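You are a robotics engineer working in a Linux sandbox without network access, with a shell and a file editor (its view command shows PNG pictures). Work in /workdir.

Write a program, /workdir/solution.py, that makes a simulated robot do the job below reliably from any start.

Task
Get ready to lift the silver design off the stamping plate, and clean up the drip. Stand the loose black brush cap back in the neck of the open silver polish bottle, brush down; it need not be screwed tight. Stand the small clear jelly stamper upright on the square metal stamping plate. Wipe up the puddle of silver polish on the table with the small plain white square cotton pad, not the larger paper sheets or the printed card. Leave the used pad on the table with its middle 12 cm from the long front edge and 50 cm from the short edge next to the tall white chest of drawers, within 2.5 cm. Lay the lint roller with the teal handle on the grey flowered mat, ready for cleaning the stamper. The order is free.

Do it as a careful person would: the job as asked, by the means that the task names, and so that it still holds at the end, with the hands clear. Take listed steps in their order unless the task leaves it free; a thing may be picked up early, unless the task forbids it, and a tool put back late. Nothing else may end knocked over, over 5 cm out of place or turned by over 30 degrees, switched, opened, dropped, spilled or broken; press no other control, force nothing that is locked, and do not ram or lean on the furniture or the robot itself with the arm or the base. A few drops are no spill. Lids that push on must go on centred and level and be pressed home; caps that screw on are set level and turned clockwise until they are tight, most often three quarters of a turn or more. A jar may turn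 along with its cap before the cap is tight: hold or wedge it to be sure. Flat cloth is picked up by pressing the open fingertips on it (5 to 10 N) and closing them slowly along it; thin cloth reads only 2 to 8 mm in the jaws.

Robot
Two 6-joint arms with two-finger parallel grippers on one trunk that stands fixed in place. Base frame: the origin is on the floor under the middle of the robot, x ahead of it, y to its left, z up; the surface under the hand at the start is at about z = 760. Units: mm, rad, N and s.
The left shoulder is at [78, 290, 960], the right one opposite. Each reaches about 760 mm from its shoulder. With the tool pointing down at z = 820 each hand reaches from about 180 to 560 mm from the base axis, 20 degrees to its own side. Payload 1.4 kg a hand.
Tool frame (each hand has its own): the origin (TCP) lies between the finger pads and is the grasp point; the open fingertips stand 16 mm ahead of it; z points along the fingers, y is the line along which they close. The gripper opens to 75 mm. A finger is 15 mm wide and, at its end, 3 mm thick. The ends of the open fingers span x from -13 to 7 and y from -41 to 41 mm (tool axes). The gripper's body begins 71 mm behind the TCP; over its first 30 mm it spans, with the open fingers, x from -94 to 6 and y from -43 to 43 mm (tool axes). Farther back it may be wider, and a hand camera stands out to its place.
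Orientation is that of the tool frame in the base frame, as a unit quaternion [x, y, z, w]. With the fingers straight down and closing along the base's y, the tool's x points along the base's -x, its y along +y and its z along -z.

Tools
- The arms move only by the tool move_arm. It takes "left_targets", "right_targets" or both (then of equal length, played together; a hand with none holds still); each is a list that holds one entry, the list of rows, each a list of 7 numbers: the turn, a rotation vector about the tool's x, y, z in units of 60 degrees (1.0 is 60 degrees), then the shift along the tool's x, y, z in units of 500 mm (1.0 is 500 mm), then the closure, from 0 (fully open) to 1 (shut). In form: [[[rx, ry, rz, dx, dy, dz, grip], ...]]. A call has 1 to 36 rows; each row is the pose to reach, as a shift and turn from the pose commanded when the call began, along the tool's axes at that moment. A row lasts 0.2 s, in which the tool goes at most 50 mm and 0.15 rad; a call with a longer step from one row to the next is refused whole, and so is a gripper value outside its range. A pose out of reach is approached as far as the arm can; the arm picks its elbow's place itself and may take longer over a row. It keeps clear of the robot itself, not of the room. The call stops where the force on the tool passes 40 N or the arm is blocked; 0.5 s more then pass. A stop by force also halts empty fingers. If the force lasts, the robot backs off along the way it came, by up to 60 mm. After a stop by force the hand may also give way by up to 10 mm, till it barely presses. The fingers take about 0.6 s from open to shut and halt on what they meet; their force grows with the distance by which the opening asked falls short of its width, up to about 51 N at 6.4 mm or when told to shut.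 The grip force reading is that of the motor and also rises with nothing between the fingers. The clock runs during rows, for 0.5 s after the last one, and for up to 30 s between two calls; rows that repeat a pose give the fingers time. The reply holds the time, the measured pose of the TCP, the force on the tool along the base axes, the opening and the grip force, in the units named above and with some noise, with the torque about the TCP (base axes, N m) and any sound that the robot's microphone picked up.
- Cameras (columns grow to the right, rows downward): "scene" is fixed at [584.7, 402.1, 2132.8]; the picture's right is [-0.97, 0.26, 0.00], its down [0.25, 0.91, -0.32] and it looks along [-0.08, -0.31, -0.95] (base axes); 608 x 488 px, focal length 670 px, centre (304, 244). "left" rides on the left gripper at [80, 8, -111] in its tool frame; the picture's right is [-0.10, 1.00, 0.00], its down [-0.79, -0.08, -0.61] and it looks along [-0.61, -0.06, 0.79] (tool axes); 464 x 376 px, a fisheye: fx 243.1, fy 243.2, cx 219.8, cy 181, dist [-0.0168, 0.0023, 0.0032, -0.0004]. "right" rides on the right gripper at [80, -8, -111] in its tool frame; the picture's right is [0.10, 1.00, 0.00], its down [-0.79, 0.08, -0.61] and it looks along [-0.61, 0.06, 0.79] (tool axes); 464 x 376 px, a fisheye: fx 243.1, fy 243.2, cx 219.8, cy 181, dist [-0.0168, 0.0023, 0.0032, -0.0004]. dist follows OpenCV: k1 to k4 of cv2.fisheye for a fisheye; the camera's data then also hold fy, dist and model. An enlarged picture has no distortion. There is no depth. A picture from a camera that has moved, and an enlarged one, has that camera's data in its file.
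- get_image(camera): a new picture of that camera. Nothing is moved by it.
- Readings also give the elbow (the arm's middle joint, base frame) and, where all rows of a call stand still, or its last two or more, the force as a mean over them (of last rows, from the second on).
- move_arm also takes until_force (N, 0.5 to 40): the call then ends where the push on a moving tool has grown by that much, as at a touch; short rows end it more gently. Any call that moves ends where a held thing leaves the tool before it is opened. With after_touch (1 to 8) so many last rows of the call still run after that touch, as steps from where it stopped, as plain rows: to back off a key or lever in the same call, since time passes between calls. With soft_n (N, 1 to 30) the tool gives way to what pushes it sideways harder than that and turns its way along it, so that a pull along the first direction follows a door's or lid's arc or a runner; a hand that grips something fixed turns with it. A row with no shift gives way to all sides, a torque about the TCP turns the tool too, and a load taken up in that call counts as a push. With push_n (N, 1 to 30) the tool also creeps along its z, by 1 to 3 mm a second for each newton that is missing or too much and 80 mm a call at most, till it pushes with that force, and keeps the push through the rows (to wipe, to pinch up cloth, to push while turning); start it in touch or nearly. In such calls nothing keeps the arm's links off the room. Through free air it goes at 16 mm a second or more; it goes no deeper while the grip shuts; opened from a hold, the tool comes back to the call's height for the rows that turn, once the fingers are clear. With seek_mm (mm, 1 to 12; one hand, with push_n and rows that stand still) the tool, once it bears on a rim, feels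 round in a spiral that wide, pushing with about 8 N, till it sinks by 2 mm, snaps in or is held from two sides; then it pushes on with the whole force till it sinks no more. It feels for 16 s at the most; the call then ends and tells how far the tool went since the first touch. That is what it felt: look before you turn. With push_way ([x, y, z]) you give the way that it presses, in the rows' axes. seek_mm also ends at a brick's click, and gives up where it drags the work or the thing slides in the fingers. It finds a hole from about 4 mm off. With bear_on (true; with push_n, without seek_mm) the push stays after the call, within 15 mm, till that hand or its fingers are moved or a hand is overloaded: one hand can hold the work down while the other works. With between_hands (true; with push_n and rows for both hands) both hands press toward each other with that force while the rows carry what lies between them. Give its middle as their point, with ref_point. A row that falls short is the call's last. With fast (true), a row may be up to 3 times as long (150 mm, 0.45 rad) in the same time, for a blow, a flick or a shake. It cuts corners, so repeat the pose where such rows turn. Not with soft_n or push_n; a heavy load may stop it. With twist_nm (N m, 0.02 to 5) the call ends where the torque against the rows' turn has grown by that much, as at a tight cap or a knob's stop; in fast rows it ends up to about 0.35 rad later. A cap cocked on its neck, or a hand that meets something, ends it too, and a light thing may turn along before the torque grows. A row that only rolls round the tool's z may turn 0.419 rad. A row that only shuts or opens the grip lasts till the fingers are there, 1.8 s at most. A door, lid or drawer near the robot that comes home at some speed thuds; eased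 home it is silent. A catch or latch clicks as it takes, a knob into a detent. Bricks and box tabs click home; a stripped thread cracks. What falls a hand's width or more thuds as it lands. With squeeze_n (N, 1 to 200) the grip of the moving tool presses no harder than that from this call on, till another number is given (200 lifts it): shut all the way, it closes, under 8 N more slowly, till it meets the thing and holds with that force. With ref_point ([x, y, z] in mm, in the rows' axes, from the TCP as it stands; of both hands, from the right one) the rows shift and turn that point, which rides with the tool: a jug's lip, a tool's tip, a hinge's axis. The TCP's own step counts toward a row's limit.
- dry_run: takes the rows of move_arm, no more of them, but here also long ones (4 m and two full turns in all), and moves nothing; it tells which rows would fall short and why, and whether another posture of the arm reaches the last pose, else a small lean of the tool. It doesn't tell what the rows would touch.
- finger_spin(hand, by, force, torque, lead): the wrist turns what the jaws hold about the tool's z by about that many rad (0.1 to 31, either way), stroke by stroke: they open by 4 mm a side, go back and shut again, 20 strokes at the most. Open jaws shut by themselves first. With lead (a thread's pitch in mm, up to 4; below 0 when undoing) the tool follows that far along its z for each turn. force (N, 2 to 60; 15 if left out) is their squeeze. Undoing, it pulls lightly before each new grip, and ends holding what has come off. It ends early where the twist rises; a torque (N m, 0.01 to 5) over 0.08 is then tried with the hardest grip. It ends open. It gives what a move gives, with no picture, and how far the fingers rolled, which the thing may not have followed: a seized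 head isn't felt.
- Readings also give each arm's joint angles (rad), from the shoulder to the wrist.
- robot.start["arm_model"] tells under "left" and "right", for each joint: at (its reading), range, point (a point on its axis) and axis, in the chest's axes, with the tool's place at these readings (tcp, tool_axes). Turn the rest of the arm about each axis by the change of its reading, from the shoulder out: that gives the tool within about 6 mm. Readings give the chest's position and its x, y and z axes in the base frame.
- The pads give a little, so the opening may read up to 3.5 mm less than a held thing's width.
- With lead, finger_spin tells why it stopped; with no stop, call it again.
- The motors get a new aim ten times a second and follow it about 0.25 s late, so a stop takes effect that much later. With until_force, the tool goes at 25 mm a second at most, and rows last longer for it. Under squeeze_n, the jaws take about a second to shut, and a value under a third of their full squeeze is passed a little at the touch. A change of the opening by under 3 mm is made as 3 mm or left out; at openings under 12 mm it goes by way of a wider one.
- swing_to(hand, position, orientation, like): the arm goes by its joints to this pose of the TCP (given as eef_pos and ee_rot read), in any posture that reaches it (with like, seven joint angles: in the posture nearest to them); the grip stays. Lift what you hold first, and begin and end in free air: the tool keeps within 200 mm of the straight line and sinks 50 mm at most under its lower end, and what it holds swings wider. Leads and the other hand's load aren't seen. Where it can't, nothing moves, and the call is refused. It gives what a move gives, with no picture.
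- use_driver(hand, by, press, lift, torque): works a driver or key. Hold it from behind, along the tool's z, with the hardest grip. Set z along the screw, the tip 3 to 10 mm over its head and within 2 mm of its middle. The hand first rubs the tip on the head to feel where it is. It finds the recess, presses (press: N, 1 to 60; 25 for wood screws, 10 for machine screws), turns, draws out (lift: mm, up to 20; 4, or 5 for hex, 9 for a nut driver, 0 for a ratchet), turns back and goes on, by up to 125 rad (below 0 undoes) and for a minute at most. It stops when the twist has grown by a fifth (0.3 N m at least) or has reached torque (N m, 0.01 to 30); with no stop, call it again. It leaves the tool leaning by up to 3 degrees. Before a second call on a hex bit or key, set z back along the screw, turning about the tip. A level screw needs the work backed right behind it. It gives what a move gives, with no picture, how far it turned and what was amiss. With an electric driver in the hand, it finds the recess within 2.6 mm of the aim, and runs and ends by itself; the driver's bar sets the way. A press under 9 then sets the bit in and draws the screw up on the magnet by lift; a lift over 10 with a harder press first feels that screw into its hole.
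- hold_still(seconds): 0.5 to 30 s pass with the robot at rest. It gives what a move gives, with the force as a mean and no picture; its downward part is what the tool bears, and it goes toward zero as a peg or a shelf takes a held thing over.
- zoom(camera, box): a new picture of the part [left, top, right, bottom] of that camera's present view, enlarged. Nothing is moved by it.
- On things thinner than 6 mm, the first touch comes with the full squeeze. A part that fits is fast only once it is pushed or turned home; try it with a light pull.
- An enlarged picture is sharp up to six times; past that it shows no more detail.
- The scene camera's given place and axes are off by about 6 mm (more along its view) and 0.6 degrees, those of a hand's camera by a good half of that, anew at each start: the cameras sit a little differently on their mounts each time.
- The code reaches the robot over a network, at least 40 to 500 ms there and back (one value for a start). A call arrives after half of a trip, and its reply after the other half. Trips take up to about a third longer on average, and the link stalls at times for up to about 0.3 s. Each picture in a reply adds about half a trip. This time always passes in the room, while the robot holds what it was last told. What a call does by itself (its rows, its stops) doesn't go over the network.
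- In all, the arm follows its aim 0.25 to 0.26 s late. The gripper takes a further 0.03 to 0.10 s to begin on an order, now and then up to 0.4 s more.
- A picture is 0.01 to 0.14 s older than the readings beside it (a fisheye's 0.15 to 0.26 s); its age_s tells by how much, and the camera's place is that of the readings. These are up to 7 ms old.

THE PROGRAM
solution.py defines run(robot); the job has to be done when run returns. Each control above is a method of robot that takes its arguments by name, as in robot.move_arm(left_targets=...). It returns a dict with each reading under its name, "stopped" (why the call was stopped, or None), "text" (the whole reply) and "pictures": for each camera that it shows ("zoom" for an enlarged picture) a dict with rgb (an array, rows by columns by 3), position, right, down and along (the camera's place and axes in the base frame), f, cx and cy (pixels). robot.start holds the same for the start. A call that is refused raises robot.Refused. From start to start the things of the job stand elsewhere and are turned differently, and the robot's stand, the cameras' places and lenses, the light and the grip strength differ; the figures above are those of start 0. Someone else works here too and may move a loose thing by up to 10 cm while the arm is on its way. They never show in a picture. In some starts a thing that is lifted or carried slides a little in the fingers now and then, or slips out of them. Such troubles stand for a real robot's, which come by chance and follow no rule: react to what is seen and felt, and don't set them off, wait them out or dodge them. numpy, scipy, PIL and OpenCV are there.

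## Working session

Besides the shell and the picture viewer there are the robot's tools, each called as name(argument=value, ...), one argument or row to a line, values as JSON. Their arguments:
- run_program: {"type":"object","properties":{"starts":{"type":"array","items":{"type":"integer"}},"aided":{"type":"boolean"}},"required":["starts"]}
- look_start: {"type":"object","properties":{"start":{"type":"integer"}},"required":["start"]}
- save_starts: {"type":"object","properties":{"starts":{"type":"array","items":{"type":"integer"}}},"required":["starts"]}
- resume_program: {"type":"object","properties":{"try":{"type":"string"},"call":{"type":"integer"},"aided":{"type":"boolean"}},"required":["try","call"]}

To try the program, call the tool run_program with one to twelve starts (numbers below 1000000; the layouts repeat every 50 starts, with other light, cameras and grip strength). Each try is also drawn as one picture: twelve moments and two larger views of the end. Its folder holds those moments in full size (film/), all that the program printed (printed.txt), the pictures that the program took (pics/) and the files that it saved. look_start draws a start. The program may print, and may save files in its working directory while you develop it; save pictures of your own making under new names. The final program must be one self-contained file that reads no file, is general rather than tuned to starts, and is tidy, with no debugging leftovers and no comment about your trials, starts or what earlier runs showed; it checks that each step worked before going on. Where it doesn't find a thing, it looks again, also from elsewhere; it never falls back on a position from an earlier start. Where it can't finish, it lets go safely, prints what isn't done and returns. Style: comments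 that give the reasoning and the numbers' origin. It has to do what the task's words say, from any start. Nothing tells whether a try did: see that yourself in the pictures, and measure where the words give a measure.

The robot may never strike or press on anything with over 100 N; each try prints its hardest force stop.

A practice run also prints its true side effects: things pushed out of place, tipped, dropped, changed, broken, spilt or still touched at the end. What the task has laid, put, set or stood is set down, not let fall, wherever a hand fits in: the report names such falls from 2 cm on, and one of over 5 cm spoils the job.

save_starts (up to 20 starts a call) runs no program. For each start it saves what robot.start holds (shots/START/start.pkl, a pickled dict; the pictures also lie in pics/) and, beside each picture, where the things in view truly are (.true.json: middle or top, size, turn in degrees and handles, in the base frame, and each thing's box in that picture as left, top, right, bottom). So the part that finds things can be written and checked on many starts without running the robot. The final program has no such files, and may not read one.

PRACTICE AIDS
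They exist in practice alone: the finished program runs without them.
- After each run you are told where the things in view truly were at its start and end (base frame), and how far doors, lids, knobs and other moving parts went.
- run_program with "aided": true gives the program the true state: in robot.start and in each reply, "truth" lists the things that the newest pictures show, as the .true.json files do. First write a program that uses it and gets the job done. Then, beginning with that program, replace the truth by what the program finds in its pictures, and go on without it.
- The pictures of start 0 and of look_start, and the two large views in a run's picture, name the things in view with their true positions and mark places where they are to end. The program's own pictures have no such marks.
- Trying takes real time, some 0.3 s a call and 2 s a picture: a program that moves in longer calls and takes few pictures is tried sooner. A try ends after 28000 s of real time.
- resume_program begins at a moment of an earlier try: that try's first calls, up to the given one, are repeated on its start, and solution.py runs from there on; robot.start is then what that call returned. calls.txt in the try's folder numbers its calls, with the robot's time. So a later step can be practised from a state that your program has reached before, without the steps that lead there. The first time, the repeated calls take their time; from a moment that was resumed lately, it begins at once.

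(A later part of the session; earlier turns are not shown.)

```bash
cd /workdir && sed -n 68,88p runs/052_start14/log.txt | cut -c1-200; python t74.py 052_start14 294 312 | cut -c1-220; echo; sed -n 130,184p runs/052_start17/log.txt | cut -c1-200;  sed -n 88,104p runs/052_start29/log.txt | cut -c1-200; python t74.py 052_start29 303 313 | cut -c1-220
```

```text
[239] ERRAND the stamper left cost 2.9 lean at place 50 grip [  0.   0. 801.] goal [  -8.    12.4 -760. ] -8
[243]    fit the stamper moved [-0.2 -0.4] [] score 0.55 reach 3 camz 892
[243]    fit the stamper moved [-0.2 -0.4] [] score 0.55 reach 12 camz 892
[246]   approach z 836 [-1.2 -0.9 -0.5] 0.6deg
[247]    fit the stamper moved [ 0.1 -0.1] [] score 0.58 reach 3 camz 847
[250]   approach z 817 [ 0.8 -1.2  0.5] 1.1deg
[259]   settle x3 z 808 [-0.4 -0.5 -4.9]
[268]   settle x3 z 801 [-0.   0.5 -3.5]
[269]   jaws 0 31.7
[275]   travelled, height -1 w 31.7
[276]    grip slip [-3.  -0.  -1.5] 0.0 q 0.44 w 31.7
[277]    fit the plate moved [-1.4 -1.6] [-0.8] score 0.31 reach 3 camz 811
[280]   approach z 806 [-0.4  3.9 -3.9] 1.8deg
[281]    grip slip [0. 0. 0.] -0.1 q 0.50 w 31.7
[294]   travelled, height 29 w 31.7
[297]   approach z 805 [-0.  -3.  10.5] 0.9deg
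[298]    grip slip [ 0. -0. -0.] 0.0 q 0.58 w 31.7
[301]   settle x1 z 799 [ 1.5 -2.1  2. ]
[305]   jaws 50.0 49.9
[308] Could not stand the stamper on the plate this time: the left hand does not get to where it is sent
[327] SURVEY capped bottle [-122.  -64.] | plate [-8.5 11.3 36.2] | stamper [ 95.7 184.5] | lint roller [-281.   229.4   34.7] | cotton pad [-250.3 -147.3    7.7] stands 3 puddles [742] scores  bottle
295 8 cmd [  6.    2.2 -16.8] pos [744.  184.1 829.4] F [-8.4, 0.7, 0.1] [0.17, 1.26, 0.69, 0.22, 1.58, 0.08] {} 
299 7 cmd [  0.5   3.  -16.6] pos [746.2 185.6 814.9] F [-17.4, 1.3, 2.8] [0.16, 1.31, 0.67, 0.2, 1.58, 0.08] {} 
302 5 cmd [ -1.4   2.  -10.1] pos [746.6 186.9 807.5] F [3.3, -1.2, 0.3] [0.16, 1.32, 0.67, 0.19, 1.58, 0.07] {} 
305 3 cmd [0. 0. 0.] pos [746.9 187.2 807.8] F [-9.8, 0.5, 1.6] [0.16, 1.32, 0.66, 0.2, 1.57, 0.07] {} 
306 10 cmd [-11.4   1.5  57.8] pos [733.9 189.7 848.4] F [8.9, -1.5, -1.5] [0.16, 1.19, 0.75, 0.26, 1.57, 0.07] {} 
307 9 cmd [-18.1  -0.4  86.4] pos [715.3 191.2 932.1] F [3.4, -0.2, -0.7] [0.16, 0.99, 0.81, 0.38, 1.57, 0.07] {} 
308 25 cmd [-585.2  299.3   72.2] pos [ 130.   491.5 1004.7] F [0.5, 1.1, -0.4] [-1.23, -0.09, 1.82, 1.42, 1.55, -0.02] {} 

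[358]    fit the cotton pad moved [-0.2 -0.6] [-0.7] score 0.55 reach 10 camz 900
[358]    fit the cotton pad moved [-0.2 -0.5] [-0.6] score 0.55 reach 3 camz 900
[362]    fit the cotton pad moved [-1.1 -0.5] [0.7] score 0.55 reach 10 camz 901
[362]    fit the cotton pad moved [-1.1 -0.4] [0.8] score 0.55 reach 3 camz 901
[366]    fit the cotton pad moved [-0.8 -0.6] [0.] score 0.50 reach 10 camz 902
[366]    fit the cotton pad moved [-0.8 -0.6] [0.2] score 0.50 reach 3 camz 902
[370]    fit the cotton pad moved [-0.6 -0.5] [0.7] score 0.51 reach 10 camz 903
[370]    fit the cotton pad moved [-0.6 -0.4] [0.8] score 0.51 reach 3 camz 903
[374]    fit the cotton pad moved [-0.2 -0.6] [2.] score 0.56 reach 10 camz 902
[374]    fit the cotton pad moved [-0.2 -0.6] [1.9] score 0.56 reach 3 camz 902
[374]   slid, pad off [-1.3 -2.4] hand off pad [ 1.9 -0.9  4.4] F [-3.7, -1.8, 4.6]
[376]   jaws 32 31.9
[381]    fit the cotton pad moved [6.  3.3] [-7.5] score 0.28 reach 5 camz 903
[381]    fit the cotton pad moved [12.7 -0.3] [-7.2] score 0.22 reach 10 camz 933
[381]   clings True lift [-1.3  0.9 30. ]
[384]   jaws 50 50.2
[389]    fit the cotton pad moved [5.6 5.8] [3.3] score 0.12 reach 5 camz 901
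[389]    fit the cotton pad moved [13.4  3.4] [-0.3] score 0.34 reach 10 camz 934
[389]   clings True lift [-3.7  0.  32.7]
[392]   jaws 75.0 75.0
[396]    fit the cotton pad moved [7.  4.4] [-1.] score 0.16 reach 5 camz 902
[396]    fit the cotton pad moved [13.4  3. ] [0.3] score 0.46 reach 10 camz 917
[396]   clings False lift [-3.2 -0.2 15.2]
[418] SURVEY capped bottle [-132.4   59.5] | plate [-9.3 12.2 36. ] | stamper [-10.4   9. ] | lint roller [ -5.2 101.5  36.2] | cotton pad [-289.7 -244.7    9.4] stands 3 puddles [176] scores  bottle 
[418] PADSLIDE right cost 1.7 [[ 199.4  -87.2   12. ]
 [ 200.4   36.8   12. ]
 [ 274.5   36.2    5. ]
 [ 246.4 -225.6   35. ]
 [ 244.1 -247.4    6. ]]
[423]    fit the cotton pad moved [2.9 1. ] [1.3] score 0.75 reach 3 camz 951
[423]    fit the cotton pad moved [2.8 1.1] [1.2] score 0.74 reach 12 camz 951
[426]   approach z 800 [1.8 0.5 2.7] 1.0deg
[427]    fit the cotton pad moved [0.1 0.6] [-0.2] score 0.54 reach 3 camz 914
[427]    fit the cotton pad moved [0.1 0.6] [-0.2] score 0.54 reach 6 camz 914
[430]   approach z 782 [-0.  -1.6  0.5] 0.7deg
[431]   pressed [ 0.3 -1.6  4.1]
[434]    no locate at [199.9 -99.2 781.7]
[435]    fit the cotton pad moved [ 4.7 -7.3] [-14.3] score 0.07 reach 10 camz 893
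[435]    fit the cotton pad moved [ 4.  -1.4] [-7.5] score 0.04 reach 3 camz 893
[437]   jaws 32 31.7
[441]    no locate at [ 199.8 -101.9  811.8]
[442]    fit the cotton pad moved [-7.  7.] [9.8] score 0.07 reach 5 camz 894
[442]    fit the cotton pad moved [12.  -0.3] [-8.5] score 0.21 reach 10 camz 924
[442]   clings True lift [-0.2 -1.2 30.2]
[446]   jaws 50 49.8
[450]    fit the cotton pad moved [ 7.  -0.4] [-9.6] score 0.35 reach 5 camz 896
[450]    fit the cotton pad moved [13.4  0.8] [-7.5] score 0.32 reach 10 camz 909
[450]   clings True lift [ 0.6  0.5 13.8]
[453]   jaws 75.0 74.8
[456]    no locate at [ 262.3 -243.1  797.4]
[457]    fit the cotton pad moved [7.  5.1] [-14.6] score 0.11 reach 5 camz 894
[457]    fit the cotton pad moved [13.4  6.4] [-13.7] score 0.21 reach 10 camz 909
[457]   clings True lift [-2.6 -0.5 15. ]
[463] Could not wipe up the puddle this time: the cotton pad is not where it was
[480] SURVEY capped bottle [-132.4   59.4] | plate [-9.3 12.2 36. ] | stamper [-10.4   9. ] | lint roller [ -5.2 101.6  36.3] | cotton pad [-343.7  -98.9   12.6] stands 3 puddles [155] scores  bottle 
[284] ERRAND the lint roller left cost 0.9 lean at place 20 grip [-42.    0.  781.3] goal [ -14.6  102.  -760. ] 30
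[287]    no locate at [404.4 358.1 852.9]
[288]    fit the lint roller moved [-3.3  1.4] [-0.5] score 0.84 reach 3 camz 929
[288]    fit the lint roller moved [-3.4  1.5] [-0.4] score 0.84 reach 12 camz 929
[291]    no locate at [414.1 362.4 820.5]
[291]   approach z 816 [4.2 0.7 4.3] 1.1deg
[292]    fit the lint roller moved [0.2 1.6] [0.2] score 0.82 reach 3 camz 896
[295]    no locate at [415.1 363.2 797.7]
[295]   approach z 797 [ 0.1 -0.9  0.4] 1.0deg
[298]    no locate at [415.5 363.6 787.8]
[298]   settle x1 z 788 [-1.  -0.7 -0.5]
[301]    no locate at [417.3 364.6 782. ]
[301]   settle x1 z 781 [0.8 0.2 0.7]
[302]   jaws 0 16.0
[304]    no locate at [416.1 364.3 779.7]
[308]   jaws 44.0 43.8
[311] Could not lay the lint roller on the mat this time: the left arm was stopped: stopped in row 9 (left hand): the held thing left the tool; the commanded pose is now the measured one
305 16 cmd [-15.7  -2.8  87.8] pos [385.4 355.8 858.1] F [-2.4, 0.6, -2.9] [-0.12, 0.31, 1.95, 0.85, 1.92, 1.44] {} 
306 18 cmd [ 143.4 -222.3   -5.3] pos [508.5 223.  873.8] F [-0.4, 0.6, -0.3] [0.2, 0.66, 1.35, 0.94, 1.87, 1.03] {} stopped in row 9 (left hand): the held thing left the tool; the commanded pose is now the measured one
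307 4 cmd [-0.1 -0.  18. ] pos [505.9 224.1 883.5] F [-6.1, 1.2, -3.0] [0.2, 0.66, 1.31, 0.99, 1.87, 1.03] {} 
308 3 cmd [0. 0. 0.] pos [506.3 223.4 884.6] F [0.8, -1.4, -1.4] [0.2, 0.66, 1.31, 1.0, 1.87, 1.03] {} 
309 10 cmd [-10.2   1.6  58. ] pos [495.9 225.1 940.5] F [-0.5, 0.6, -2.4] [0.2, 0.6, 1.18, 1.18, 1.87, 1.03] {} 
310 8 cmd [-20.2   3.3  65.1] pos [ 476.1  227.5 1009.5] F [6.9, -1.4, 1.3] [0.21, 0.57, 0.96, 1.45, 1.88, 1.03] {} 
311 20 cmd [-346.2  262.3   -4.5] pos [ 130.4  490.5 1004.8] F [0.8, -0.1, 1.2] [-1.22, -0.09, 1.81, 1.42, 1.56, 0.0] {} 
```

```bash
cd /workdir && python t74.py 052_start14 262 294 | cut -c1-220; echo; python t74.py 052_start29 244 268 | cut -c1-220; grep -h "travelled" runs/05[12]_*/log.txt | awk '{print $4"/"$6}' | tr '\n' ' '
```

```text
263 2 cmd [ 0.1  0.4 -2.5] pos [748.5 187.1 816.4] F [-11.4, 1.1, 2.3] [0.16, 1.33, 0.61, 0.25, 1.58, 0.07] {} 
266 1 cmd [-0.6 -0.3 -1.3] pos [748.2 187.2 811.9] F [3.6, -1.3, 0.2] [0.16, 1.34, 0.61, 0.24, 1.58, 0.07] {} 
269 3 cmd [0. 0. 0.] pos [747.5 187.2 810.6] F [2.9, -0.8, 1.0] [0.16, 1.34, 0.61, 0.24, 1.57, 0.07] {'squeeze_n': 20} 
272 5 cmd [-2.1  0.3 26. ] pos [742.2 187.5 822.3] F [17.7, -2.2, -2.9] [0.16, 1.3, 0.63, 0.28, 1.57, 0.07] {} 
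273 15 cmd [-105.6 -180.9  -11. ] pos [638.   10.7 811.2] F [7.3, -4.7, -2.6] [0.49, 1.06, 1.14, 0.03, 1.73, 0.2] {} 
278 5 cmd [ 1.  -4.1  9.3] pos [637.2   8.3 816.2] F [-5.3, 3.5, -1.9] [0.5, 1.06, 1.12, 0.06, 1.73, 0.2] {} 
282 2 cmd [ 0.7 -4.1 -1.9] pos [640.1   5.  821.1] F [-5.6, 4.0, -0.1] [0.5, 1.06, 1.11, 0.05, 1.73, 0.2] {} 
285 4 cmd [-2.  -1.  -7.3] pos [639.2   3.2 821.3] F [-1.2, 1.3, 0.7] [0.5, 1.06, 1.12, 0.05, 1.73, 0.2] {} 
288 3 cmd [-1.4  0.5 -7.3] pos [638.5   1.5 820.7] F [-3.5, 3.8, 1.4] [0.5, 1.06, 1.11, 0.05, 1.73, 0.2] {} 
291 4 cmd [-0.   0.  20.3] pos [634.6   3.9 818.4] F [4.0, -1.2, -2.6] [0.5, 1.06, 1.11, 0.08, 1.73, 0.2] {} 
292 15 cmd [102.3 182.    8.5] pos [737.8 182.8 836.5] F [-2.9, 0.6, -1.0] [0.17, 1.22, 0.74, 0.23, 1.58, 0.08] {} 

246 3 cmd [0. 0. 0.] pos [708.  184.6 803.7] F [-4.6, 1.9, 3.6] [0.23, 1.18, 0.92, 0.18, 1.85, 0.21] {'squeeze_n': 20} 
249 5 cmd [-1.4  0.2 26. ] pos [699.8 185.9 805.7] F [1.3, -0.1, -2.7] [0.23, 1.16, 0.92, 0.24, 1.85, 0.21] {} 
250 13 cmd [-111.8 -123.8   -1.8] pos [588.7  60.3 809.3] F [2.5, -0.4, -1.4] [0.53, 0.9, 1.41, 0.07, 2.07, 0.44] {} 
255 4 cmd [ 2.2 -0.3  8.8] pos [588.3  62.2 811.4] F [0.3, -0.1, -3.6] [0.53, 0.9, 1.4, 0.09, 2.06, 0.44] {} 
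259 2 cmd [ 3.1 -1.   1. ] pos [591.5  61.1 816. ] F [5.3, -4.9, -3.0] [0.53, 0.9, 1.4, 0.09, 2.06, 0.44] {} 
262 5 cmd [  0.2   0.4 -11.4] pos [595.2  58.5 818.2] F [-2.5, 1.8, 0.1] [0.53, 0.9, 1.4, 0.07, 2.06, 0.44] {} 
265 7 cmd [ -4.3   2.8 -14.2] pos [592.9  60.2 809. ] F [-1.8, -0.3, 3.6] [0.53, 0.91, 1.4, 0.07, 2.06, 0.44] {} 
26/15.1 62/15.9 20/15.1 12/31.9 82/16.3 39/15.2 9/32.1 97/16.0 41/15.3 5/32.3 78/16.6 25/14.8 5/32.2 75/16.1 59/15.0 5/32.0 68/16.3 64/14.7 7/32.1 130/17.7 35/15.1 9/32.0 79/16.1 28/14.8 -1/31.7 29/31.7 16/32.2 57/15.6 38/15.3 5/31.7 79/16.4 57/15.1 15/31.4 83/16.6 47/15.3 9/32.1 97/17.7 48/15.2 12/31.9 77/16.3 23/15.0 1/32.0 29/16.0 43/15.2 1/32.2 97/16.3 38/15.1 11/31.9 41/16.5 7/31.9 25/15.0 3/32.2 50/14.5 
```

```bash
cd /workdir && cat t75.py; python t75.py 052_start17:381,396,435,442,485,489
```

```text
import dev,sys,numpy as np,cv2
from PIL import Image
ims=[]
for a in sys.argv[1:]:
    run,ns=a.split(':');C=dev.calls(run)
    for n in map(int,ns.split(',')):
        while not C[n][2]['pictures']: n-=1
        im=dev.rgb(run,n,C);im=cv2.resize(im,(400,324),interpolation=cv2.INTER_AREA)
        cv2.putText(im,f'{run[9:]}:{n}',(2,12),0,.45,(255,0,0));ims.append(im)
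while len(ims)%3: ims.append(0*ims[0])
Image.fromarray(np.vstack([np.hstack(ims[i:i+3]) for i in range(0,len(ims),3)])).save('v/b.png')
```

View /workdir/v/b.png

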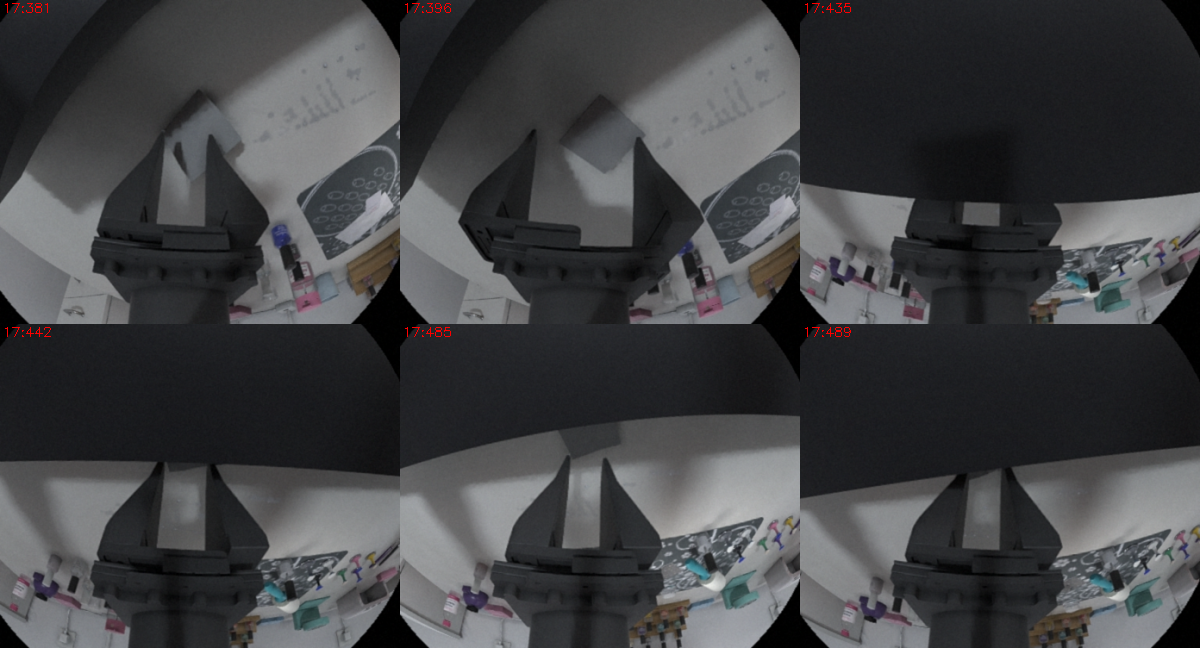

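```bash
cd /workdir && cp -r src src_052 && python - <<'EOF'
from ed import *
sub('e_things.py','''        return 0.8 * (plan.blurred(busy, 12) - 1)
''','''        return 0.8 * (plan.blurred(busy, 12) - 1)

    def judge(self, plan, x, score):
        """It may be as grey as the mat; still its tint differs by 2 per cent along all four sides."""
        middle, rgb = lifted(x, self.z), plan.blurred(plan.view.rgb, 0.6)
        sides = np.array(self.lines(x, plan.view.C)) - middle
        inside, outside = (np.percentile(plan.view.sample(middle + k * sides, rgb), 25, axis=1) for k in (0.92, 1.1))
        step = np.log((inside + 12) / (outside + 12))
        step -= 0.9 * step.mean(1, keepdims=True)  # shadows and the mat's flowers make steps of brightness
        return score - 0.25 * max(1 - np.linalg.norm(step, axis=1).min() / 0.02, 0)
''')
sub('e_things.py','PLATE = Plate("the plate", 0.3,','PLATE = Plate("the plate", 0.28,')
sub('f_survey.py','''    """What the scene camera shows while the arms are parked; left tells where hands have left things."""

    def __init__(self, mat, left):''','''    """What the scene camera shows while the arms are parked.

    left tells where things were last left, and stands where the nail stands were at the last look.
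    """

    def __init__(self, mat, left, stands):''')
cut('f_survey.py','        known = [x[:2] for x in (self[BOTTLE]','        self.clutter = self._clutter()','''        self.stands = self._stands(stands)
''')
sub('f_survey.py','''    def on_mat(self, points, margin):''','''    def _stands(self, earlier):
        """Those in sight, and those that a fallen roller may hide."""
        roller = [] if self[ROLLER] is None else ROLLER.blocks(self[ROLLER])
        hidden = [x for x in earlier if any(distance(x) < 25 for distance, _ in roller)]
        others, stands = [x for x in (self[BOTTLE], self[CAPPED], self[STAMPER]) if x is not None], []
        for x in [x for x, score in NAIL_STAND.find(self.near) if score > NAIL_STAND.least] + hidden:
            if all(np.linalg.norm(x - other) > 29 for other in others + stands):  # nearer, it is the same ring
                stands.append(x)
        return stands

    def on_mat(self, points, margin):''')
sub('h_job.py','''            self.survey = thrice(lambda: Survey(self.mat, self.left))
''','''            self.survey = thrice(lambda: Survey(self.mat, self.left, self.survey.stands if self.survey else []))
''')
sub('h_job.py','''            self.left[STAMPER] = self.survey[PLATE]
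''','''            self.left[STAMPER] = self.left[PLATE] = self.survey[PLATE]
''')
sub('h_job.py','''        x = self.survey[ROLLER]
        return x is not None and self.survey.on_mat(lifted(x, MAT_Z) + np.outer([-60, 95], heading(x[2])), 0).all()

    def lay_roller(self):
        self.need(ROLLER)
        if not self.roller_lies():
            self.perform(RollerErrand(self.arms, self.survey))
''','''        """If it has slipped out over the mat, it is taken up again and laid down properly."""
        x = self.survey[ROLLER]
        return (self.roller_laid and x is not None
                and self.survey.on_mat(lifted(x, MAT_Z) + np.outer([-60, 95], heading(x[2])), 0).all())

    def lay_roller(self):
        self.need(ROLLER)
        if not self.roller_lies():
            self.roller_laid = False
            self.perform(RollerErrand(self.arms, self.survey))
            self.roller_laid = True
''')
sub('h_job.py','''        self.wipes = 0
''','''        self.roller_laid, self.wipes = False, 0
''')
sub('h_job.py','''        lane = [stop(68, along, 12) for along in (62, -62) if along < pad[1] + 30]
''','''        aside = 68 if STAND[0](middle) > 121 else -68  # the hand needs 5 cm of room beside the robot's stand
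        lane = [stop(aside, along, 12) for along in (62, -62) if along < pad[1] + 30]
''')
sub('h_job.py','''            cost[arm.solve(p, R)[1] < 10] = np.inf
''','''            cost += STAND[0](p + R @ arm.mount[0]) < 5  # from over the robot's stand the pad is hidden
            cost[arm.solve(p, R)[1] < 10] = np.inf
''')
sub('h_job.py','''            self.x = sight(arm, PAD, self.x + at_height(here - before, 0), 10)
''','''            self.x = self.x + at_height(here - before, 0)
            self.x = sight(arm, PAD, self.x, 10)
''')
sub('g_errand.py','''        heights = (18, 25, 33, 42, 52, 65, 80, 100, 130)
        ways = [[arm.solve(raised(arm, p, height), R)[0] for p, R in ends] for height in heights]
        gaps = np.array([clearance(balls, *arm.true_pose(np.linspace(*q, 40)), self.obstacles + [TABLE]).min() for q in ways])
        k = np.argmax(gaps > min(11, gaps.max() - 1))
''','''        heights = (26, 33, 42, 52, 65, 80, 100, 130)
        ways = [[arm.solve(raised(arm, p, height), R)[0] for p, R in ends] for height in heights]
        poses = [arm.true_pose(np.linspace(*q, 40)) for q in ways]  # the arm hangs some 8 mm below these
        gaps = np.array([clearance(balls, p - 8 * UP, R, self.obstacles + [TABLE]).min() for p, R in poses])
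        k = np.argmax(gaps > min(7, gaps.max() - 1))
''')
sub('g_errand.py','''        self.arm.settle(self.over(6)[0], (3, 4))
''','''        self.arm.settle(self.over(6)[0], (3, 4), 5)
''')
EOF
sed -i 's/def survey_after(r,S,mat,left):/def survey_after(r,S,mat,left,stands):/' devrun.py
python -c "
import dev;M=dev.load()"; sed -n 1,30p src/f_survey.py; cat t78.py | head -40; python t93.py
```

```text
# ---------------------------------------------------------------- the table as a whole

class Survey:
    """What the scene camera shows while the arms are parked.

    left tells where things were last left, and stands where the nail stands were at the last look.
    """

    def __init__(self, mat, left, stands):
        self.mat = mat
        mat.refresh()
        self.half = np.abs(mat.outline() - mat.centre).max(0)[:2]
        self.near = Plan(mat.views, mat.centre, self.half, 0.4, 25)
        middle, half = at_height(mat.centre + [-130, 40, 0], TABLE_Z), (320, 500)
        self.wide = Plan(mat.scene.cover(corners(middle, half), 0.9), middle, half, 1.0)
        self.places, self.left = {}, left
        for shape in (BOTTLE, CAPPED, PLATE, CAP, STAMPER):
            self.seek(shape, self.near)
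        for shape in (ROLLER, PAD):
            self.seek(shape, self.wide)
        self.stands = self._stands(stands)
        self.clutter = self._clutter()

    def __getitem__(self, shape):
        return self.places.get(shape)

    def seek(self, shape, plan):
        """Notes the place at which a plan shows a thing, if it does."""
import dev,numpy as np,pickle,sys
M=dev.load();np.set_printoptions(precision=2,suppress=True,linewidth=200)
def job(run):
    J=M.Job(dev.Replay(run));J.survey=M.Survey(J.mat,{});return J
if __name__=='__main__':
    J=job('048_start10');S=J.survey;print(S[M.ROLLER][:2],np.degrees(S[M.ROLLER][2]))
    e=M.RollerErrand.__new__(M.RollerErrand);e.survey=S;e.x=S[M.ROLLER];e.obstacles=S.obstacles(M.ROLLER);e.targets=e.goals();print('goals',len(e.targets[0]))
    arm=J.arms[1];p,R,c=e.grips(arm);P=M.compose(M.frame(e.x),(p,R));st=M.stretch(arm,*P);cr=M.crowding(arm,*P,44,e.obstacles);q,sp=arm.solve(*P)
    for k in range(len(c)):
        if np.isfinite(c[k]) and k%2==0: print(p[k,0],'way',np.sign(R[k,0,0]),'z',R[k,:,2],f'{c[k]:.1f} st {st[k]:.1f} cr {cr[k]:.1f}',q[k])
89 [(0.24, 0.36, 14, '28', 58), (0.36, 0.42, 27, '28', 175), (0.37, 0.44, 43, '28', 225), (0.4, 0.92, 8, '17', 62), (0.41, 0.87, 11, '5', 58), (0.42, 0.89, 12, '18', 49), (0.42, 0.93, 9, '19', 64), (0.43, 0.85, 8, '7', 49), (0.43, 0.88, 12, '4', 50), (0.43, 0.92, 9, '26', 64), (0.43, 0.93, 8, '16', 58), (0.44, 0.92, 9, '6', 58)] least good 0.36
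```

```bash
cd /workdir && sed -i 's/M.Survey(J.mat,{})/M.Survey(J.mat,{},[])/' t78.py && cp -r src src_053
```

```text
(no output)
```

run_program(
  starts=[23,25,26,28,29,67,64,78],
  aided=true,
)

```text
start 23: the program ran to its end; ended at 638 s after 435 calls; force stops 0; side effects: none; picture: runs/053_start23/film.png
truly, at the start (base frame, mm): polish brush cap middle [541.0, 85.0, 770.0], turned 32.0 degrees; silver stamping polish middle [503.0, -32.0, 785.0], turned -21.0 degrees; jelly stamper middle [545.0, 206.0, 784.0], turned 37.0 degrees; penguin stamping plate middle [539.0, 112.0, 762.0], turned 126.0 degrees; cotton pad middle [300.0, -50.0, 761.0], its own corners [[269.0, -27.0, 761.0], [277.0, -81.0, 761.0], [331.0, -73.0, 761.0], [323.0, -19.0, 761.0]], 100% lying open; table front strip top [255.0, 100.0, 760.0], turned -90.0 degrees; lint roller middle [314.0, 434.0, 783.0], turned -60.0 degrees; flowered work mat middle [548.0, 100.0, 761.0], turned -90.0 degrees; practice nail on the grey stand middle [433.0, 215.0, 778.0], turned -78.0 degrees; polish brush cap middle [455.0, -155.0, 798.0], turned -115.0 degrees; practice nail on the white stand middle [440.0, 270.0, 778.0], turned -95.0 degrees; sticky roll middle [340.0, 390.0, 783.0], turned to -0.0 degrees (shut 0.0, open 360.0); blue stamping polish middle [455.0, -155.0, 783.0], turned -115.0 degrees; jelly stamper head middle [545.0, 206.0, 813.0], slid to -0.0 (shut 0.0, open 4.0); polish brush cap middle [465.0, -215.0, 798.0], turned -101.0 degrees; practice nail on the black stand middle [500.0, 275.0, 778.0], turned -104.0 degrees
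truly, at the end (base frame, mm): polish brush cap middle [502.0, -31.0, 804.0], turned -107.0 degrees; silver stamping polish middle [502.0, -31.0, 785.0], turned -16.0 degrees; jelly stamper middle [538.0, 114.0, 785.0], turned 44.0 degrees; penguin stamping plate middle [539.0, 113.0, 762.0], turned 127.0 degrees; cotton pad middle [246.0, -153.0, 761.0], its own corners [[217.0, -127.0, 761.0], [220.0, -182.0, 761.0], [275.0, -178.0, 761.0], [271.0, -124.0, 761.0]], 100% lying open; table front strip top [255.0, 100.0, 760.0], turned -90.0 degrees; lint roller middle [537.0, 210.0, 784.0], turned -142.0 degrees; flowered work mat middle [547.0, 101.0, 761.0], turned -90.0 degrees; practice nail on the yellow stand middle [455.0, 415.0, 777.0], turned -68.0 degrees; practice nail on the pink stand middle [450.0, 355.0, 777.0], turned -86.0 degrees; dotting tool middle [462.0, 481.0, 764.0], turned -4.0 degrees; clean-up brush middle [465.0, 523.0, 764.0], turned 3.0 degrees; polish brush cap middle [470.0, -280.0, 798.0], turned -59.0 degrees; practice nail on the white stand middle [439.0, 270.0, 778.0], turned -95.0 degrees
truly, parts that move: sticky roll turns from 0 (shut) to 360 (open) degrees: -0 at the start, -0.7 to 2.2 on the way, 0 at the end; jelly stamper head slides from 0 (shut) to 4 (open) mm: -0 at the start, -0 to -0 on the way, -0 at the end; dispenser lid turns from 0 (shut) to 125 (open) degrees: 0 at the start, 0 to 0 on the way, 0 at the end; dispenser dish slides from 0 (shut) to 6 (open) mm: -0 at the start, -0 to -0 on the way, -0 at the end
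All steps are done.
calls 435 time None real 1004s goal err [-0.6 -1.4]

start 25: the program ran to its end; ended at 593 s after 378 calls; force stops 0; side effects: none; picture: runs/053_start25/film.png
truly, at the start (base frame, mm): polish brush cap middle [591.0, -15.0, 770.0], turned 32.0 degrees; silver stamping polish middle [549.0, -90.0, 785.0], turned -42.0 degrees; jelly stamper middle [528.0, 65.0, 784.0], turned -178.0 degrees; penguin stamping plate middle [589.0, 12.0, 762.0], turned 126.0 degrees; cotton pad middle [350.0, -150.0, 761.0], its own corners [[319.0, -127.0, 761.0], [327.0, -181.0, 761.0], [381.0, -173.0, 761.0], [373.0, -119.0, 761.0]], 100% lying open; table front strip top [305.0, 0.0, 760.0], turned -90.0 degrees; lint roller middle [404.0, 277.0, 783.0], turned 77.0 degrees; flowered work mat middle [598.0, 0.0, 761.0], turned -90.0 degrees; polish brush cap middle [505.0, -255.0, 798.0], turned -115.0 degrees; practice nail on the grey stand middle [483.0, 115.0, 778.0], turned -78.0 degrees; blue stamping polish middle [505.0, -255.0, 783.0], turned -115.0 degrees; polish brush cap middle [515.0, -315.0, 798.0], turned -101.0 degrees; jelly stamper head middle [528.0, 65.0, 813.0], slid to -0.0 (shut 0.0, open 4.0); practice nail on the white stand middle [490.0, 170.0, 778.0], turned -95.0 degrees; sticky roll middle [415.0, 328.0, 783.0], turned to -0.0 degrees (shut 0.0, open 360.0); polish brush cap middle [575.0, -260.0, 798.0], turned -87.0 degrees
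truly, at the end (base frame, mm): polish brush cap middle [549.0, -90.0, 804.0], turned 6.0 degrees; silver stamping polish middle [549.0, -90.0, 785.0], turned -42.0 degrees; jelly stamper middle [590.0, 12.0, 785.0], turned 174.0 degrees; penguin stamping plate middle [589.0, 12.0, 762.0], turned 127.0 degrees; cotton pad middle [299.0, -253.0, 761.0], its own corners [[270.0, -228.0, 761.0], [275.0, -282.0, 761.0], [329.0, -277.0, 761.0], [324.0, -223.0, 761.0]], 100% lying open; table front strip top [305.0, 0.0, 760.0], turned -90.0 degrees; lint roller middle [580.0, 102.0, 784.0], turned 37.0 degrees; flowered work mat middle [598.0, 0.0, 761.0], turned -90.0 degrees
truly, parts that move: jelly stamper head slides from 0 (shut) to 4 (open) mm: -0 at the start, -0 to -0 on the way, -0 at the end; sticky roll turns from 0 (shut) to 360 (open) degrees: -0 at the start, -0.8 to 1.2 on the way, -0.8 at the end; dispenser lid turns from 0 (shut) to 125 (open) degrees: 0 at the start, 0 to 0 on the way, 0 at the end
All steps are done.
calls 378 time None real 901s goal err [ 3.1 -1.3]

start 26: the program ran to its end; ended at 570 s after 480 calls; force stops 0; side effects: none; picture: runs/053_start26/film.png
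truly, at the start (base frame, mm): polish brush cap middle [641.0, 35.0, 770.0], turned 32.0 degrees; silver stamping polish middle [590.0, -94.0, 785.0], turned -56.0 degrees; jelly stamper middle [714.0, 201.0, 784.0], turned 151.0 degrees; penguin stamping plate middle [639.0, 62.0, 762.0], turned 126.0 degrees; cotton pad middle [400.0, -100.0, 761.0], its own corners [[369.0, -77.0, 761.0], [377.0, -131.0, 761.0], [431.0, -123.0, 761.0], [423.0, -69.0, 761.0]], 100% lying open; table front strip top [355.0, 50.0, 760.0], turned -90.0 degrees; lint roller middle [382.0, 189.0, 783.0], turned -149.0 degrees; flowered work mat middle [648.0, 50.0, 761.0], turned -90.0 degrees; sticky roll middle [338.0, 163.0, 783.0], turned to -0.0 degrees (shut 0.0, open 360.0); polish brush cap middle [555.0, -205.0, 798.0], turned -115.0 degrees; practice nail on the grey stand middle [533.0, 165.0, 778.0], turned -78.0 degrees; practice nail on the white stand middle [540.0, 220.0, 778.0], turned -95.0 degrees; blue stamping polish middle [555.0, -205.0, 783.0], turned -115.0 degrees; polish brush cap middle [565.0, -265.0, 798.0], turned -101.0 degrees; white stamping polish middle [565.0, -265.0, 783.0], turned -101.0 degrees; polish brush cap middle [625.0, -210.0, 798.0], turned -87.0 degrees
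truly, at the end (base frame, mm): polish brush cap middle [582.0, -108.0, 804.0], turned -41.0 degrees; silver stamping polish middle [582.0, -108.0, 785.0], turned -55.0 degrees; jelly stamper middle [641.0, 61.0, 785.0], turned 152.0 degrees; penguin stamping plate middle [639.0, 62.0, 762.0], turned 127.0 degrees; cotton pad middle [355.0, -200.0, 761.0], its own corners [[323.0, -180.0, 761.0], [335.0, -233.0, 761.0], [388.0, -220.0, 761.0], [375.0, -167.0, 761.0]], 100% lying open; table front strip top [355.0, 50.0, 760.0], turned -90.0 degrees; lint roller middle [564.0, 31.0, 784.0], turned -97.0 degrees; flowered work mat middle [648.0, 50.0, 761.0], turned -90.0 degrees
truly, parts that move: sticky roll turns from 0 (shut) to 360 (open) degrees: -0 at the start, -0.6 to 1.5 on the way, 1.5 at the end; jelly stamper head slides from 0 (shut) to 4 (open) mm: -0 at the start, -0 to -0 on the way, -0 at the end; dispenser lid turns from 0 (shut) to 125 (open) degrees: 0 at the start, 0 to 0 on the way, 0 at the end
All steps are done.
calls 480 time None real 1029s goal err [1.7 0.2]

start 28: the program ran to its end; ended at 616 s after 473 calls; force stops 0; side effects: none; picture: runs/053_start28/film.png
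truly, at the start (base frame, mm): polish brush cap middle [541.0, 85.0, 770.0], turned 32.0 degrees; silver stamping polish middle [427.0, -50.0, 785.0], turned 145.0 degrees; jelly stamper middle [608.0, 229.0, 784.0], turned 129.0 degrees; penguin stamping plate middle [539.0, 112.0, 762.0], turned 126.0 degrees; cotton pad middle [300.0, -50.0, 761.0], its own corners [[269.0, -27.0, 761.0], [277.0, -81.0, 761.0], [331.0, -73.0, 761.0], [323.0, -19.0, 761.0]], 100% lying open; table front strip top [255.0, 100.0, 760.0], turned -90.0 degrees; lint roller middle [296.0, 246.0, 783.0], turned 140.0 degrees; flowered work mat middle [548.0, 100.0, 761.0], turned -90.0 degrees; sticky roll middle [257.0, 278.0, 783.0], turned to -0.0 degrees (shut 0.0, open 360.0); polish brush cap middle [455.0, -155.0, 798.0], turned -115.0 degrees; practice nail on the grey stand middle [433.0, 215.0, 778.0], turned -78.0 degrees; blue stamping polish middle [455.0, -155.0, 783.0], turned -115.0 degrees; polish brush cap middle [465.0, -215.0, 798.0], turned -101.0 degrees; practice nail on the white stand middle [440.0, 270.0, 778.0], turned -95.0 degrees; polish brush cap middle [525.0, -160.0, 798.0], turned -87.0 degrees; white stamping polish middle [465.0, -215.0, 783.0], turned -101.0 degrees
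truly, at the end (base frame, mm): polish brush cap middle [427.0, -50.0, 804.0], turned -111.0 degrees; silver stamping polish middle [427.0, -50.0, 785.0], turned 145.0 degrees; jelly stamper middle [536.0, 108.0, 785.0], turned 119.0 degrees; penguin stamping plate middle [540.0, 111.0, 762.0], turned 127.0 degrees; cotton pad middle [253.0, -148.0, 761.0], its own corners [[222.0, -126.0, 761.0], [232.0, -180.0, 761.0], [285.0, -171.0, 761.0], [276.0, -117.0, 761.0]], 100% lying open; table front strip top [255.0, 100.0, 760.0], turned -90.0 degrees; lint roller middle [533.0, 213.0, 784.0], turned -142.0 degrees; flowered work mat middle [548.0, 100.0, 761.0], turned -90.0 degrees; practice nail on the yellow stand middle [455.0, 415.0, 777.0], turned -68.0 degrees; practice nail on the pink stand middle [450.0, 355.0, 777.0], turned -86.0 degrees; dotting tool middle [462.0, 481.0, 764.0], turned -4.0 degrees; clean-up brush middle [465.0, 523.0, 764.0], turned 3.0 degrees; polish brush cap middle [470.0, -280.0, 798.0], turned -59.0 degrees; practice nail on the white stand middle [440.0, 270.0, 778.0], turned -95.0 degrees
truly, parts that move: sticky roll turns from 0 (shut) to 360 (open) degrees: -0 at the start, -1.7 to 99.8 on the way, 99.5 at the end; jelly stamper head slides from 0 (shut) to 4 (open) mm: -0 at the start, -0 to -0 on the way, -0 at the end; dryer fan turns from 0 (shut) to 360 (open) degrees: 0 at the start, 0 to 0 on the way, 0 at the end
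Could not stand the stamper on the plate this time: the stamper is not where it was
Could not stand the stamper on the plate this time: the stamper is nowhere to be seen
All steps are done.
calls 473 time None real 1006s goal err [-0.5 -0.8]

start 29: the program ran to its end; ended at 578 s after 343 calls; force stops 0; side effects: none; picture: runs/053_start29/film.png
truly, at the start (base frame, mm): polish brush cap middle [591.0, 35.0, 770.0], turned 32.0 degrees; silver stamping polish middle [500.0, -130.0, 785.0], turned 0.0 degrees; jelly stamper middle [705.0, 187.0, 784.0], turned 176.0 degrees; penguin stamping plate middle [589.0, 62.0, 762.0], turned 126.0 degrees; cotton pad middle [350.0, -100.0, 761.0], its own corners [[319.0, -77.0, 761.0], [327.0, -131.0, 761.0], [381.0, -123.0, 761.0], [373.0, -69.0, 761.0]], 100% lying open; table front strip top [305.0, 50.0, 760.0], turned -90.0 degrees; lint roller middle [411.0, 400.0, 783.0], turned 91.0 degrees; flowered work mat middle [598.0, 50.0, 761.0], turned -90.0 degrees; practice nail on the grey stand middle [483.0, 165.0, 778.0], turned -78.0 degrees; practice nail on the white stand middle [490.0, 220.0, 778.0], turned -95.0 degrees; polish brush cap middle [505.0, -205.0, 798.0], turned -115.0 degrees; practice nail on the pink stand middle [500.0, 305.0, 777.0], turned -86.0 degrees; practice nail on the black stand middle [550.0, 225.0, 778.0], turned -104.0 degrees; blue stamping polish middle [505.0, -205.0, 783.0], turned -115.0 degrees; polish brush cap middle [515.0, -265.0, 798.0], turned -101.0 degrees; practice nail on the yellow stand middle [505.0, 365.0, 777.0], turned -68.0 degrees
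truly, at the end (base frame, mm): polish brush cap middle [500.0, -130.0, 804.0], turned -53.0 degrees; silver stamping polish middle [500.0, -130.0, 785.0], turned 0.0 degrees; jelly stamper middle [590.0, 61.0, 785.0], turned 176.0 degrees; penguin stamping plate middle [590.0, 62.0, 762.0], turned 127.0 degrees; cotton pad middle [300.0, -203.0, 761.0], its own corners [[270.0, -178.0, 761.0], [276.0, -233.0, 761.0], [330.0, -227.0, 761.0], [324.0, -172.0, 761.0]], 100% lying open; table front strip top [305.0, 50.0, 760.0], turned -90.0 degrees; lint roller middle [562.0, 136.0, 784.0], turned 44.0 degrees; flowered work mat middle [598.0, 50.0, 761.0], turned -90.0 degrees
truly, parts that move: sticky roll turns from 0 (shut) to 360 (open) degrees: -0 at the start, -0 to 10.9 on the way, 10.6 at the end; jelly stamper head slides from 0 (shut) to 4 (open) mm: -0 at the start, -0 to -0 on the way, -0 at the end; dryer fan turns from 0 (shut) to 360 (open) degrees: 0 at the start, 0 to 0 on the way, 0 at the end; dryer power key slides from 0 (shut) to 2 (open) mm: -0 at the start, -0 to -0 on the way, -0 at the end
All steps are done.
calls 343 time None real 841s goal err [ 3.  -2.9]

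start 67: the program ran to its end; ended at 694 s after 494 calls; force stops 0; side effects: none; picture: runs/053_start67/film.png
truly, at the start (base frame, mm): polish brush cap middle [541.0, -14.0, 770.0], turned 32.0 degrees; silver stamping polish middle [416.0, 58.0, 785.0], turned 175.0 degrees; jelly stamper middle [608.0, 142.0, 784.0], turned -166.0 degrees; penguin stamping plate middle [539.0, 12.0, 762.0], turned 127.0 degrees; cotton pad middle [300.0, -150.0, 761.0], its own corners [[269.0, -127.0, 761.0], [277.0, -181.0, 761.0], [331.0, -173.0, 761.0], [323.0, -119.0, 761.0]], 100% lying open; table front strip top [255.0, 0.0, 760.0], turned -90.0 degrees; lint roller middle [331.0, 213.0, 783.0], turned 76.0 degrees; flowered work mat middle [548.0, 0.0, 761.0], turned -90.0 degrees; sticky roll middle [343.0, 263.0, 783.0], turned to -0.0 degrees (shut 0.0, open 360.0); practice nail on the grey stand middle [433.0, 115.0, 778.0], turned -78.0 degrees; practice nail on the white stand middle [440.0, 170.0, 778.0], turned -95.0 degrees; polish brush cap middle [455.0, -255.0, 798.0], turned -115.0 degrees; blue stamping polish middle [455.0, -255.0, 783.0], turned -115.0 degrees; practice nail on the pink stand middle [450.0, 255.0, 777.0], turned -86.0 degrees; practice nail on the black stand middle [500.0, 175.0, 778.0], turned -104.0 degrees; polish brush cap middle [465.0, -315.0, 798.0], turned -101.0 degrees
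truly, at the end (base frame, mm): polish brush cap middle [415.0, 53.0, 804.0], turned 123.0 degrees; silver stamping polish middle [415.0, 53.0, 785.0], turned 177.0 degrees; jelly stamper middle [540.0, 4.0, 785.0], turned 164.0 degrees; penguin stamping plate middle [542.0, 9.0, 762.0], turned 126.0 degrees; cotton pad middle [258.0, -253.0, 761.0], its own corners [[227.0, -231.0, 761.0], [235.0, -284.0, 761.0], [289.0, -275.0, 761.0], [281.0, -222.0, 761.0]], 100% lying open; table front strip top [255.0, 0.0, 760.0], turned -90.0 degrees; lint roller middle [546.0, 99.0, 784.0], turned 36.0 degrees; flowered work mat middle [551.0, -4.0, 761.0], turned -90.0 degrees; polish brush cap middle [470.0, -380.0, 798.0], turned -59.0 degrees; clean-up brush middle [464.0, 423.0, 764.0], turned 3.0 degrees; polish brush cap middle [465.0, -315.0, 798.0], turned -101.0 degrees; gel polish bottle middle [470.0, -380.0, 783.0], turned -59.0 degrees; dotting tool middle [462.0, 381.0, 764.0], turned -4.0 degrees; practice nail on the yellow stand middle [455.0, 315.0, 777.0], turned -68.0 degrees; white stamping polish middle [465.0, -315.0, 783.0], turned -101.0 degrees; polish brush cap middle [455.0, -255.0, 798.0], turned -115.0 degrees
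truly, parts that move: sticky roll turns from 0 (shut) to 360 (open) degrees: -0 at the start, -0.8 to 36.4 on the way, 36.4 at the end; jelly stamper head slides from 0 (shut) to 4 (open) mm: -0 at the start, -0 to -0 on the way, -0 at the end; dryer fan turns from 0 (shut) to 360 (open) degrees: 0 at the start, 0 to 0 on the way, 0 at the end
All steps are done.
calls 494 time None real 1169s goal err [-1.9  1.4]

start 64: the program ran to its end; ended at 625 s after 441 calls; force stops 0; side effects: none; picture: runs/053_start64/film.png
truly, at the start (base frame, mm): polish brush cap middle [641.0, -15.0, 770.0], turned 32.0 degrees; silver stamping polish middle [528.0, -65.0, 785.0], turned 148.0 degrees; jelly stamper middle [741.0, 185.0, 784.0], turned -142.0 degrees; penguin stamping plate middle [639.0, 12.0, 762.0], turned 126.0 degrees; cotton pad middle [400.0, -150.0, 761.0], its own corners [[369.0, -127.0, 761.0], [377.0, -181.0, 761.0], [431.0, -173.0, 761.0], [423.0, -119.0, 761.0]], 100% lying open; table front strip top [355.0, 0.0, 760.0], turned -90.0 degrees; lint roller middle [367.0, 227.0, 783.0], turned 35.0 degrees; flowered work mat middle [648.0, 0.0, 761.0], turned -90.0 degrees; sticky roll middle [409.0, 256.0, 783.0], turned to -0.0 degrees (shut 0.0, open 360.0); practice nail on the grey stand middle [533.0, 115.0, 778.0], turned -78.0 degrees; practice nail on the white stand middle [540.0, 170.0, 778.0], turned -95.0 degrees; polish brush cap middle [555.0, -255.0, 798.0], turned -115.0 degrees; practice nail on the pink stand middle [550.0, 255.0, 777.0], turned -86.0 degrees; blue stamping polish middle [555.0, -255.0, 783.0], turned -115.0 degrees; polish brush cap middle [565.0, -315.0, 798.0], turned -101.0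 degrees; practice nail on the black stand middle [600.0, 175.0, 778.0], turned -104.0 degrees
truly, at the end (base frame, mm): polish brush cap middle [527.0, -65.0, 804.0], turned 110.0 degrees; silver stamping polish middle [527.0, -65.0, 785.0], turned 148.0 degrees; jelly stamper middle [638.0, 7.0, 785.0], turned -150.0 degrees; penguin stamping plate middle [639.0, 12.0, 762.0], turned 126.0 degrees; cotton pad middle [346.0, -250.0, 761.0], its own corners [[316.0, -225.0, 761.0], [321.0, -280.0, 761.0], [376.0, -275.0, 761.0], [370.0, -220.0, 761.0]], 100% lying open; table front strip top [355.0, 0.0, 760.0], turned -90.0 degrees; lint roller middle [626.0, 94.0, 784.0], turned 23.0 degrees; flowered work mat middle [648.0, 0.0, 761.0], turned -90.0 degrees
truly, parts that move: sticky roll turns from 0 (shut) to 360 (open) degrees: -0 at the start, -3 to 0.2 on the way, -3 at the end; jelly stamper head slides from 0 (shut) to 4 (open) mm: -0 at the start, -0 to -0 on the way, -0 at the end; dryer fan turns from 0 (shut) to 360 (open) degrees: 0 at the start, 0 to 0 on the way, 0 at the end
All steps are done.
calls 441 time None real 975s goal err [1.8 1.4]

start 78: the program ran to its end; ended at 753 s after 435 calls; force stops 0; side effects: none; picture: runs/053_start78/film.png
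truly, at the start (base frame, mm): polish brush cap middle [541.0, 86.0, 770.0], turned 32.0 degrees; silver stamping polish middle [427.0, -50.0, 785.0], turned 145.0 degrees; jelly stamper middle [608.0, 229.0, 784.0], turned 129.0 degrees; penguin stamping plate middle [539.0, 112.0, 762.0], turned 127.0 degrees; cotton pad middle [300.0, -50.0, 761.0], its own corners [[269.0, -27.0, 761.0], [277.0, -81.0, 761.0], [331.0, -73.0, 761.0], [323.0, -19.0, 761.0]], 100% lying open; table front strip top [255.0, 100.0, 760.0], turned -90.0 degrees; lint roller middle [296.0, 246.0, 783.0], turned 140.0 degrees; flowered work mat middle [548.0, 100.0, 761.0], turned -90.0 degrees; sticky roll middle [257.0, 279.0, 783.0], turned to -0.0 degrees (shut 0.0, open 360.0); practice nail on the grey stand middle [433.0, 215.0, 778.0], turned -78.0 degrees; practice nail on the white stand middle [440.0, 270.0, 778.0], turned -95.0 degrees; polish brush cap middle [455.0, -155.0, 798.0], turned -115.0 degrees; practice nail on the black stand middle [500.0, 275.0, 778.0], turned -104.0 degrees; practice nail on the pink stand middle [450.0, 355.0, 777.0], turned -86.0 degrees; blue stamping polish middle [455.0, -155.0, 783.0], turned -115.0 degrees; polish brush cap middle [465.0, -215.0, 798.0], turned -101.0 degrees
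truly, at the end (base frame, mm): polish brush cap middle [428.0, -51.0, 804.0], turned -120.0 degrees; silver stamping polish middle [428.0, -51.0, 785.0], turned 144.0 degrees; jelly stamper middle [539.0, 113.0, 785.0], turned 114.0 degrees; penguin stamping plate middle [539.0, 112.0, 762.0], turned 127.0 degrees; cotton pad middle [252.0, -148.0, 761.0], its own corners [[220.0, -127.0, 761.0], [232.0, -180.0, 761.0], [285.0, -169.0, 761.0], [273.0, -115.0, 761.0]], 100% lying open; table front strip top [255.0, 100.0, 760.0], turned -90.0 degrees; lint roller middle [536.0, 210.0, 784.0], turned -142.0 degrees; flowered work mat middle [548.0, 100.0, 761.0], turned -90.0 degrees; practice nail on the yellow stand middle [455.0, 415.0, 777.0], turned -68.0 degrees; practice nail on the pink stand middle [450.0, 355.0, 777.0], turned -86.0 degrees; dotting tool middle [462.0, 481.0, 764.0], turned -4.0 degrees; clean-up brush middle [464.0, 523.0, 764.0], turned 3.0 degrees; polish brush cap middle [470.0, -280.0, 798.0], turned -59.0 degrees; practice nail on the white stand middle [440.0, 270.0, 778.0], turned -95.0 degrees
truly, parts that move: sticky roll turns from 0 (shut) to 360 (open) degrees: -0 at the start, -2 to 0.1 on the way, -1.7 at the end; jelly stamper head slides from 0 (shut) to 4 (open) mm: -0 at the start, -0 to -0 on the way, -0 at the end; dryer fan turns from 0 (shut) to 360 (open) degrees: 0 at the start, 0 to 0 on the way, 0 at the end
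All steps are done.
calls 435 time None real 1040s goal err [-1.2 -1.2]
```

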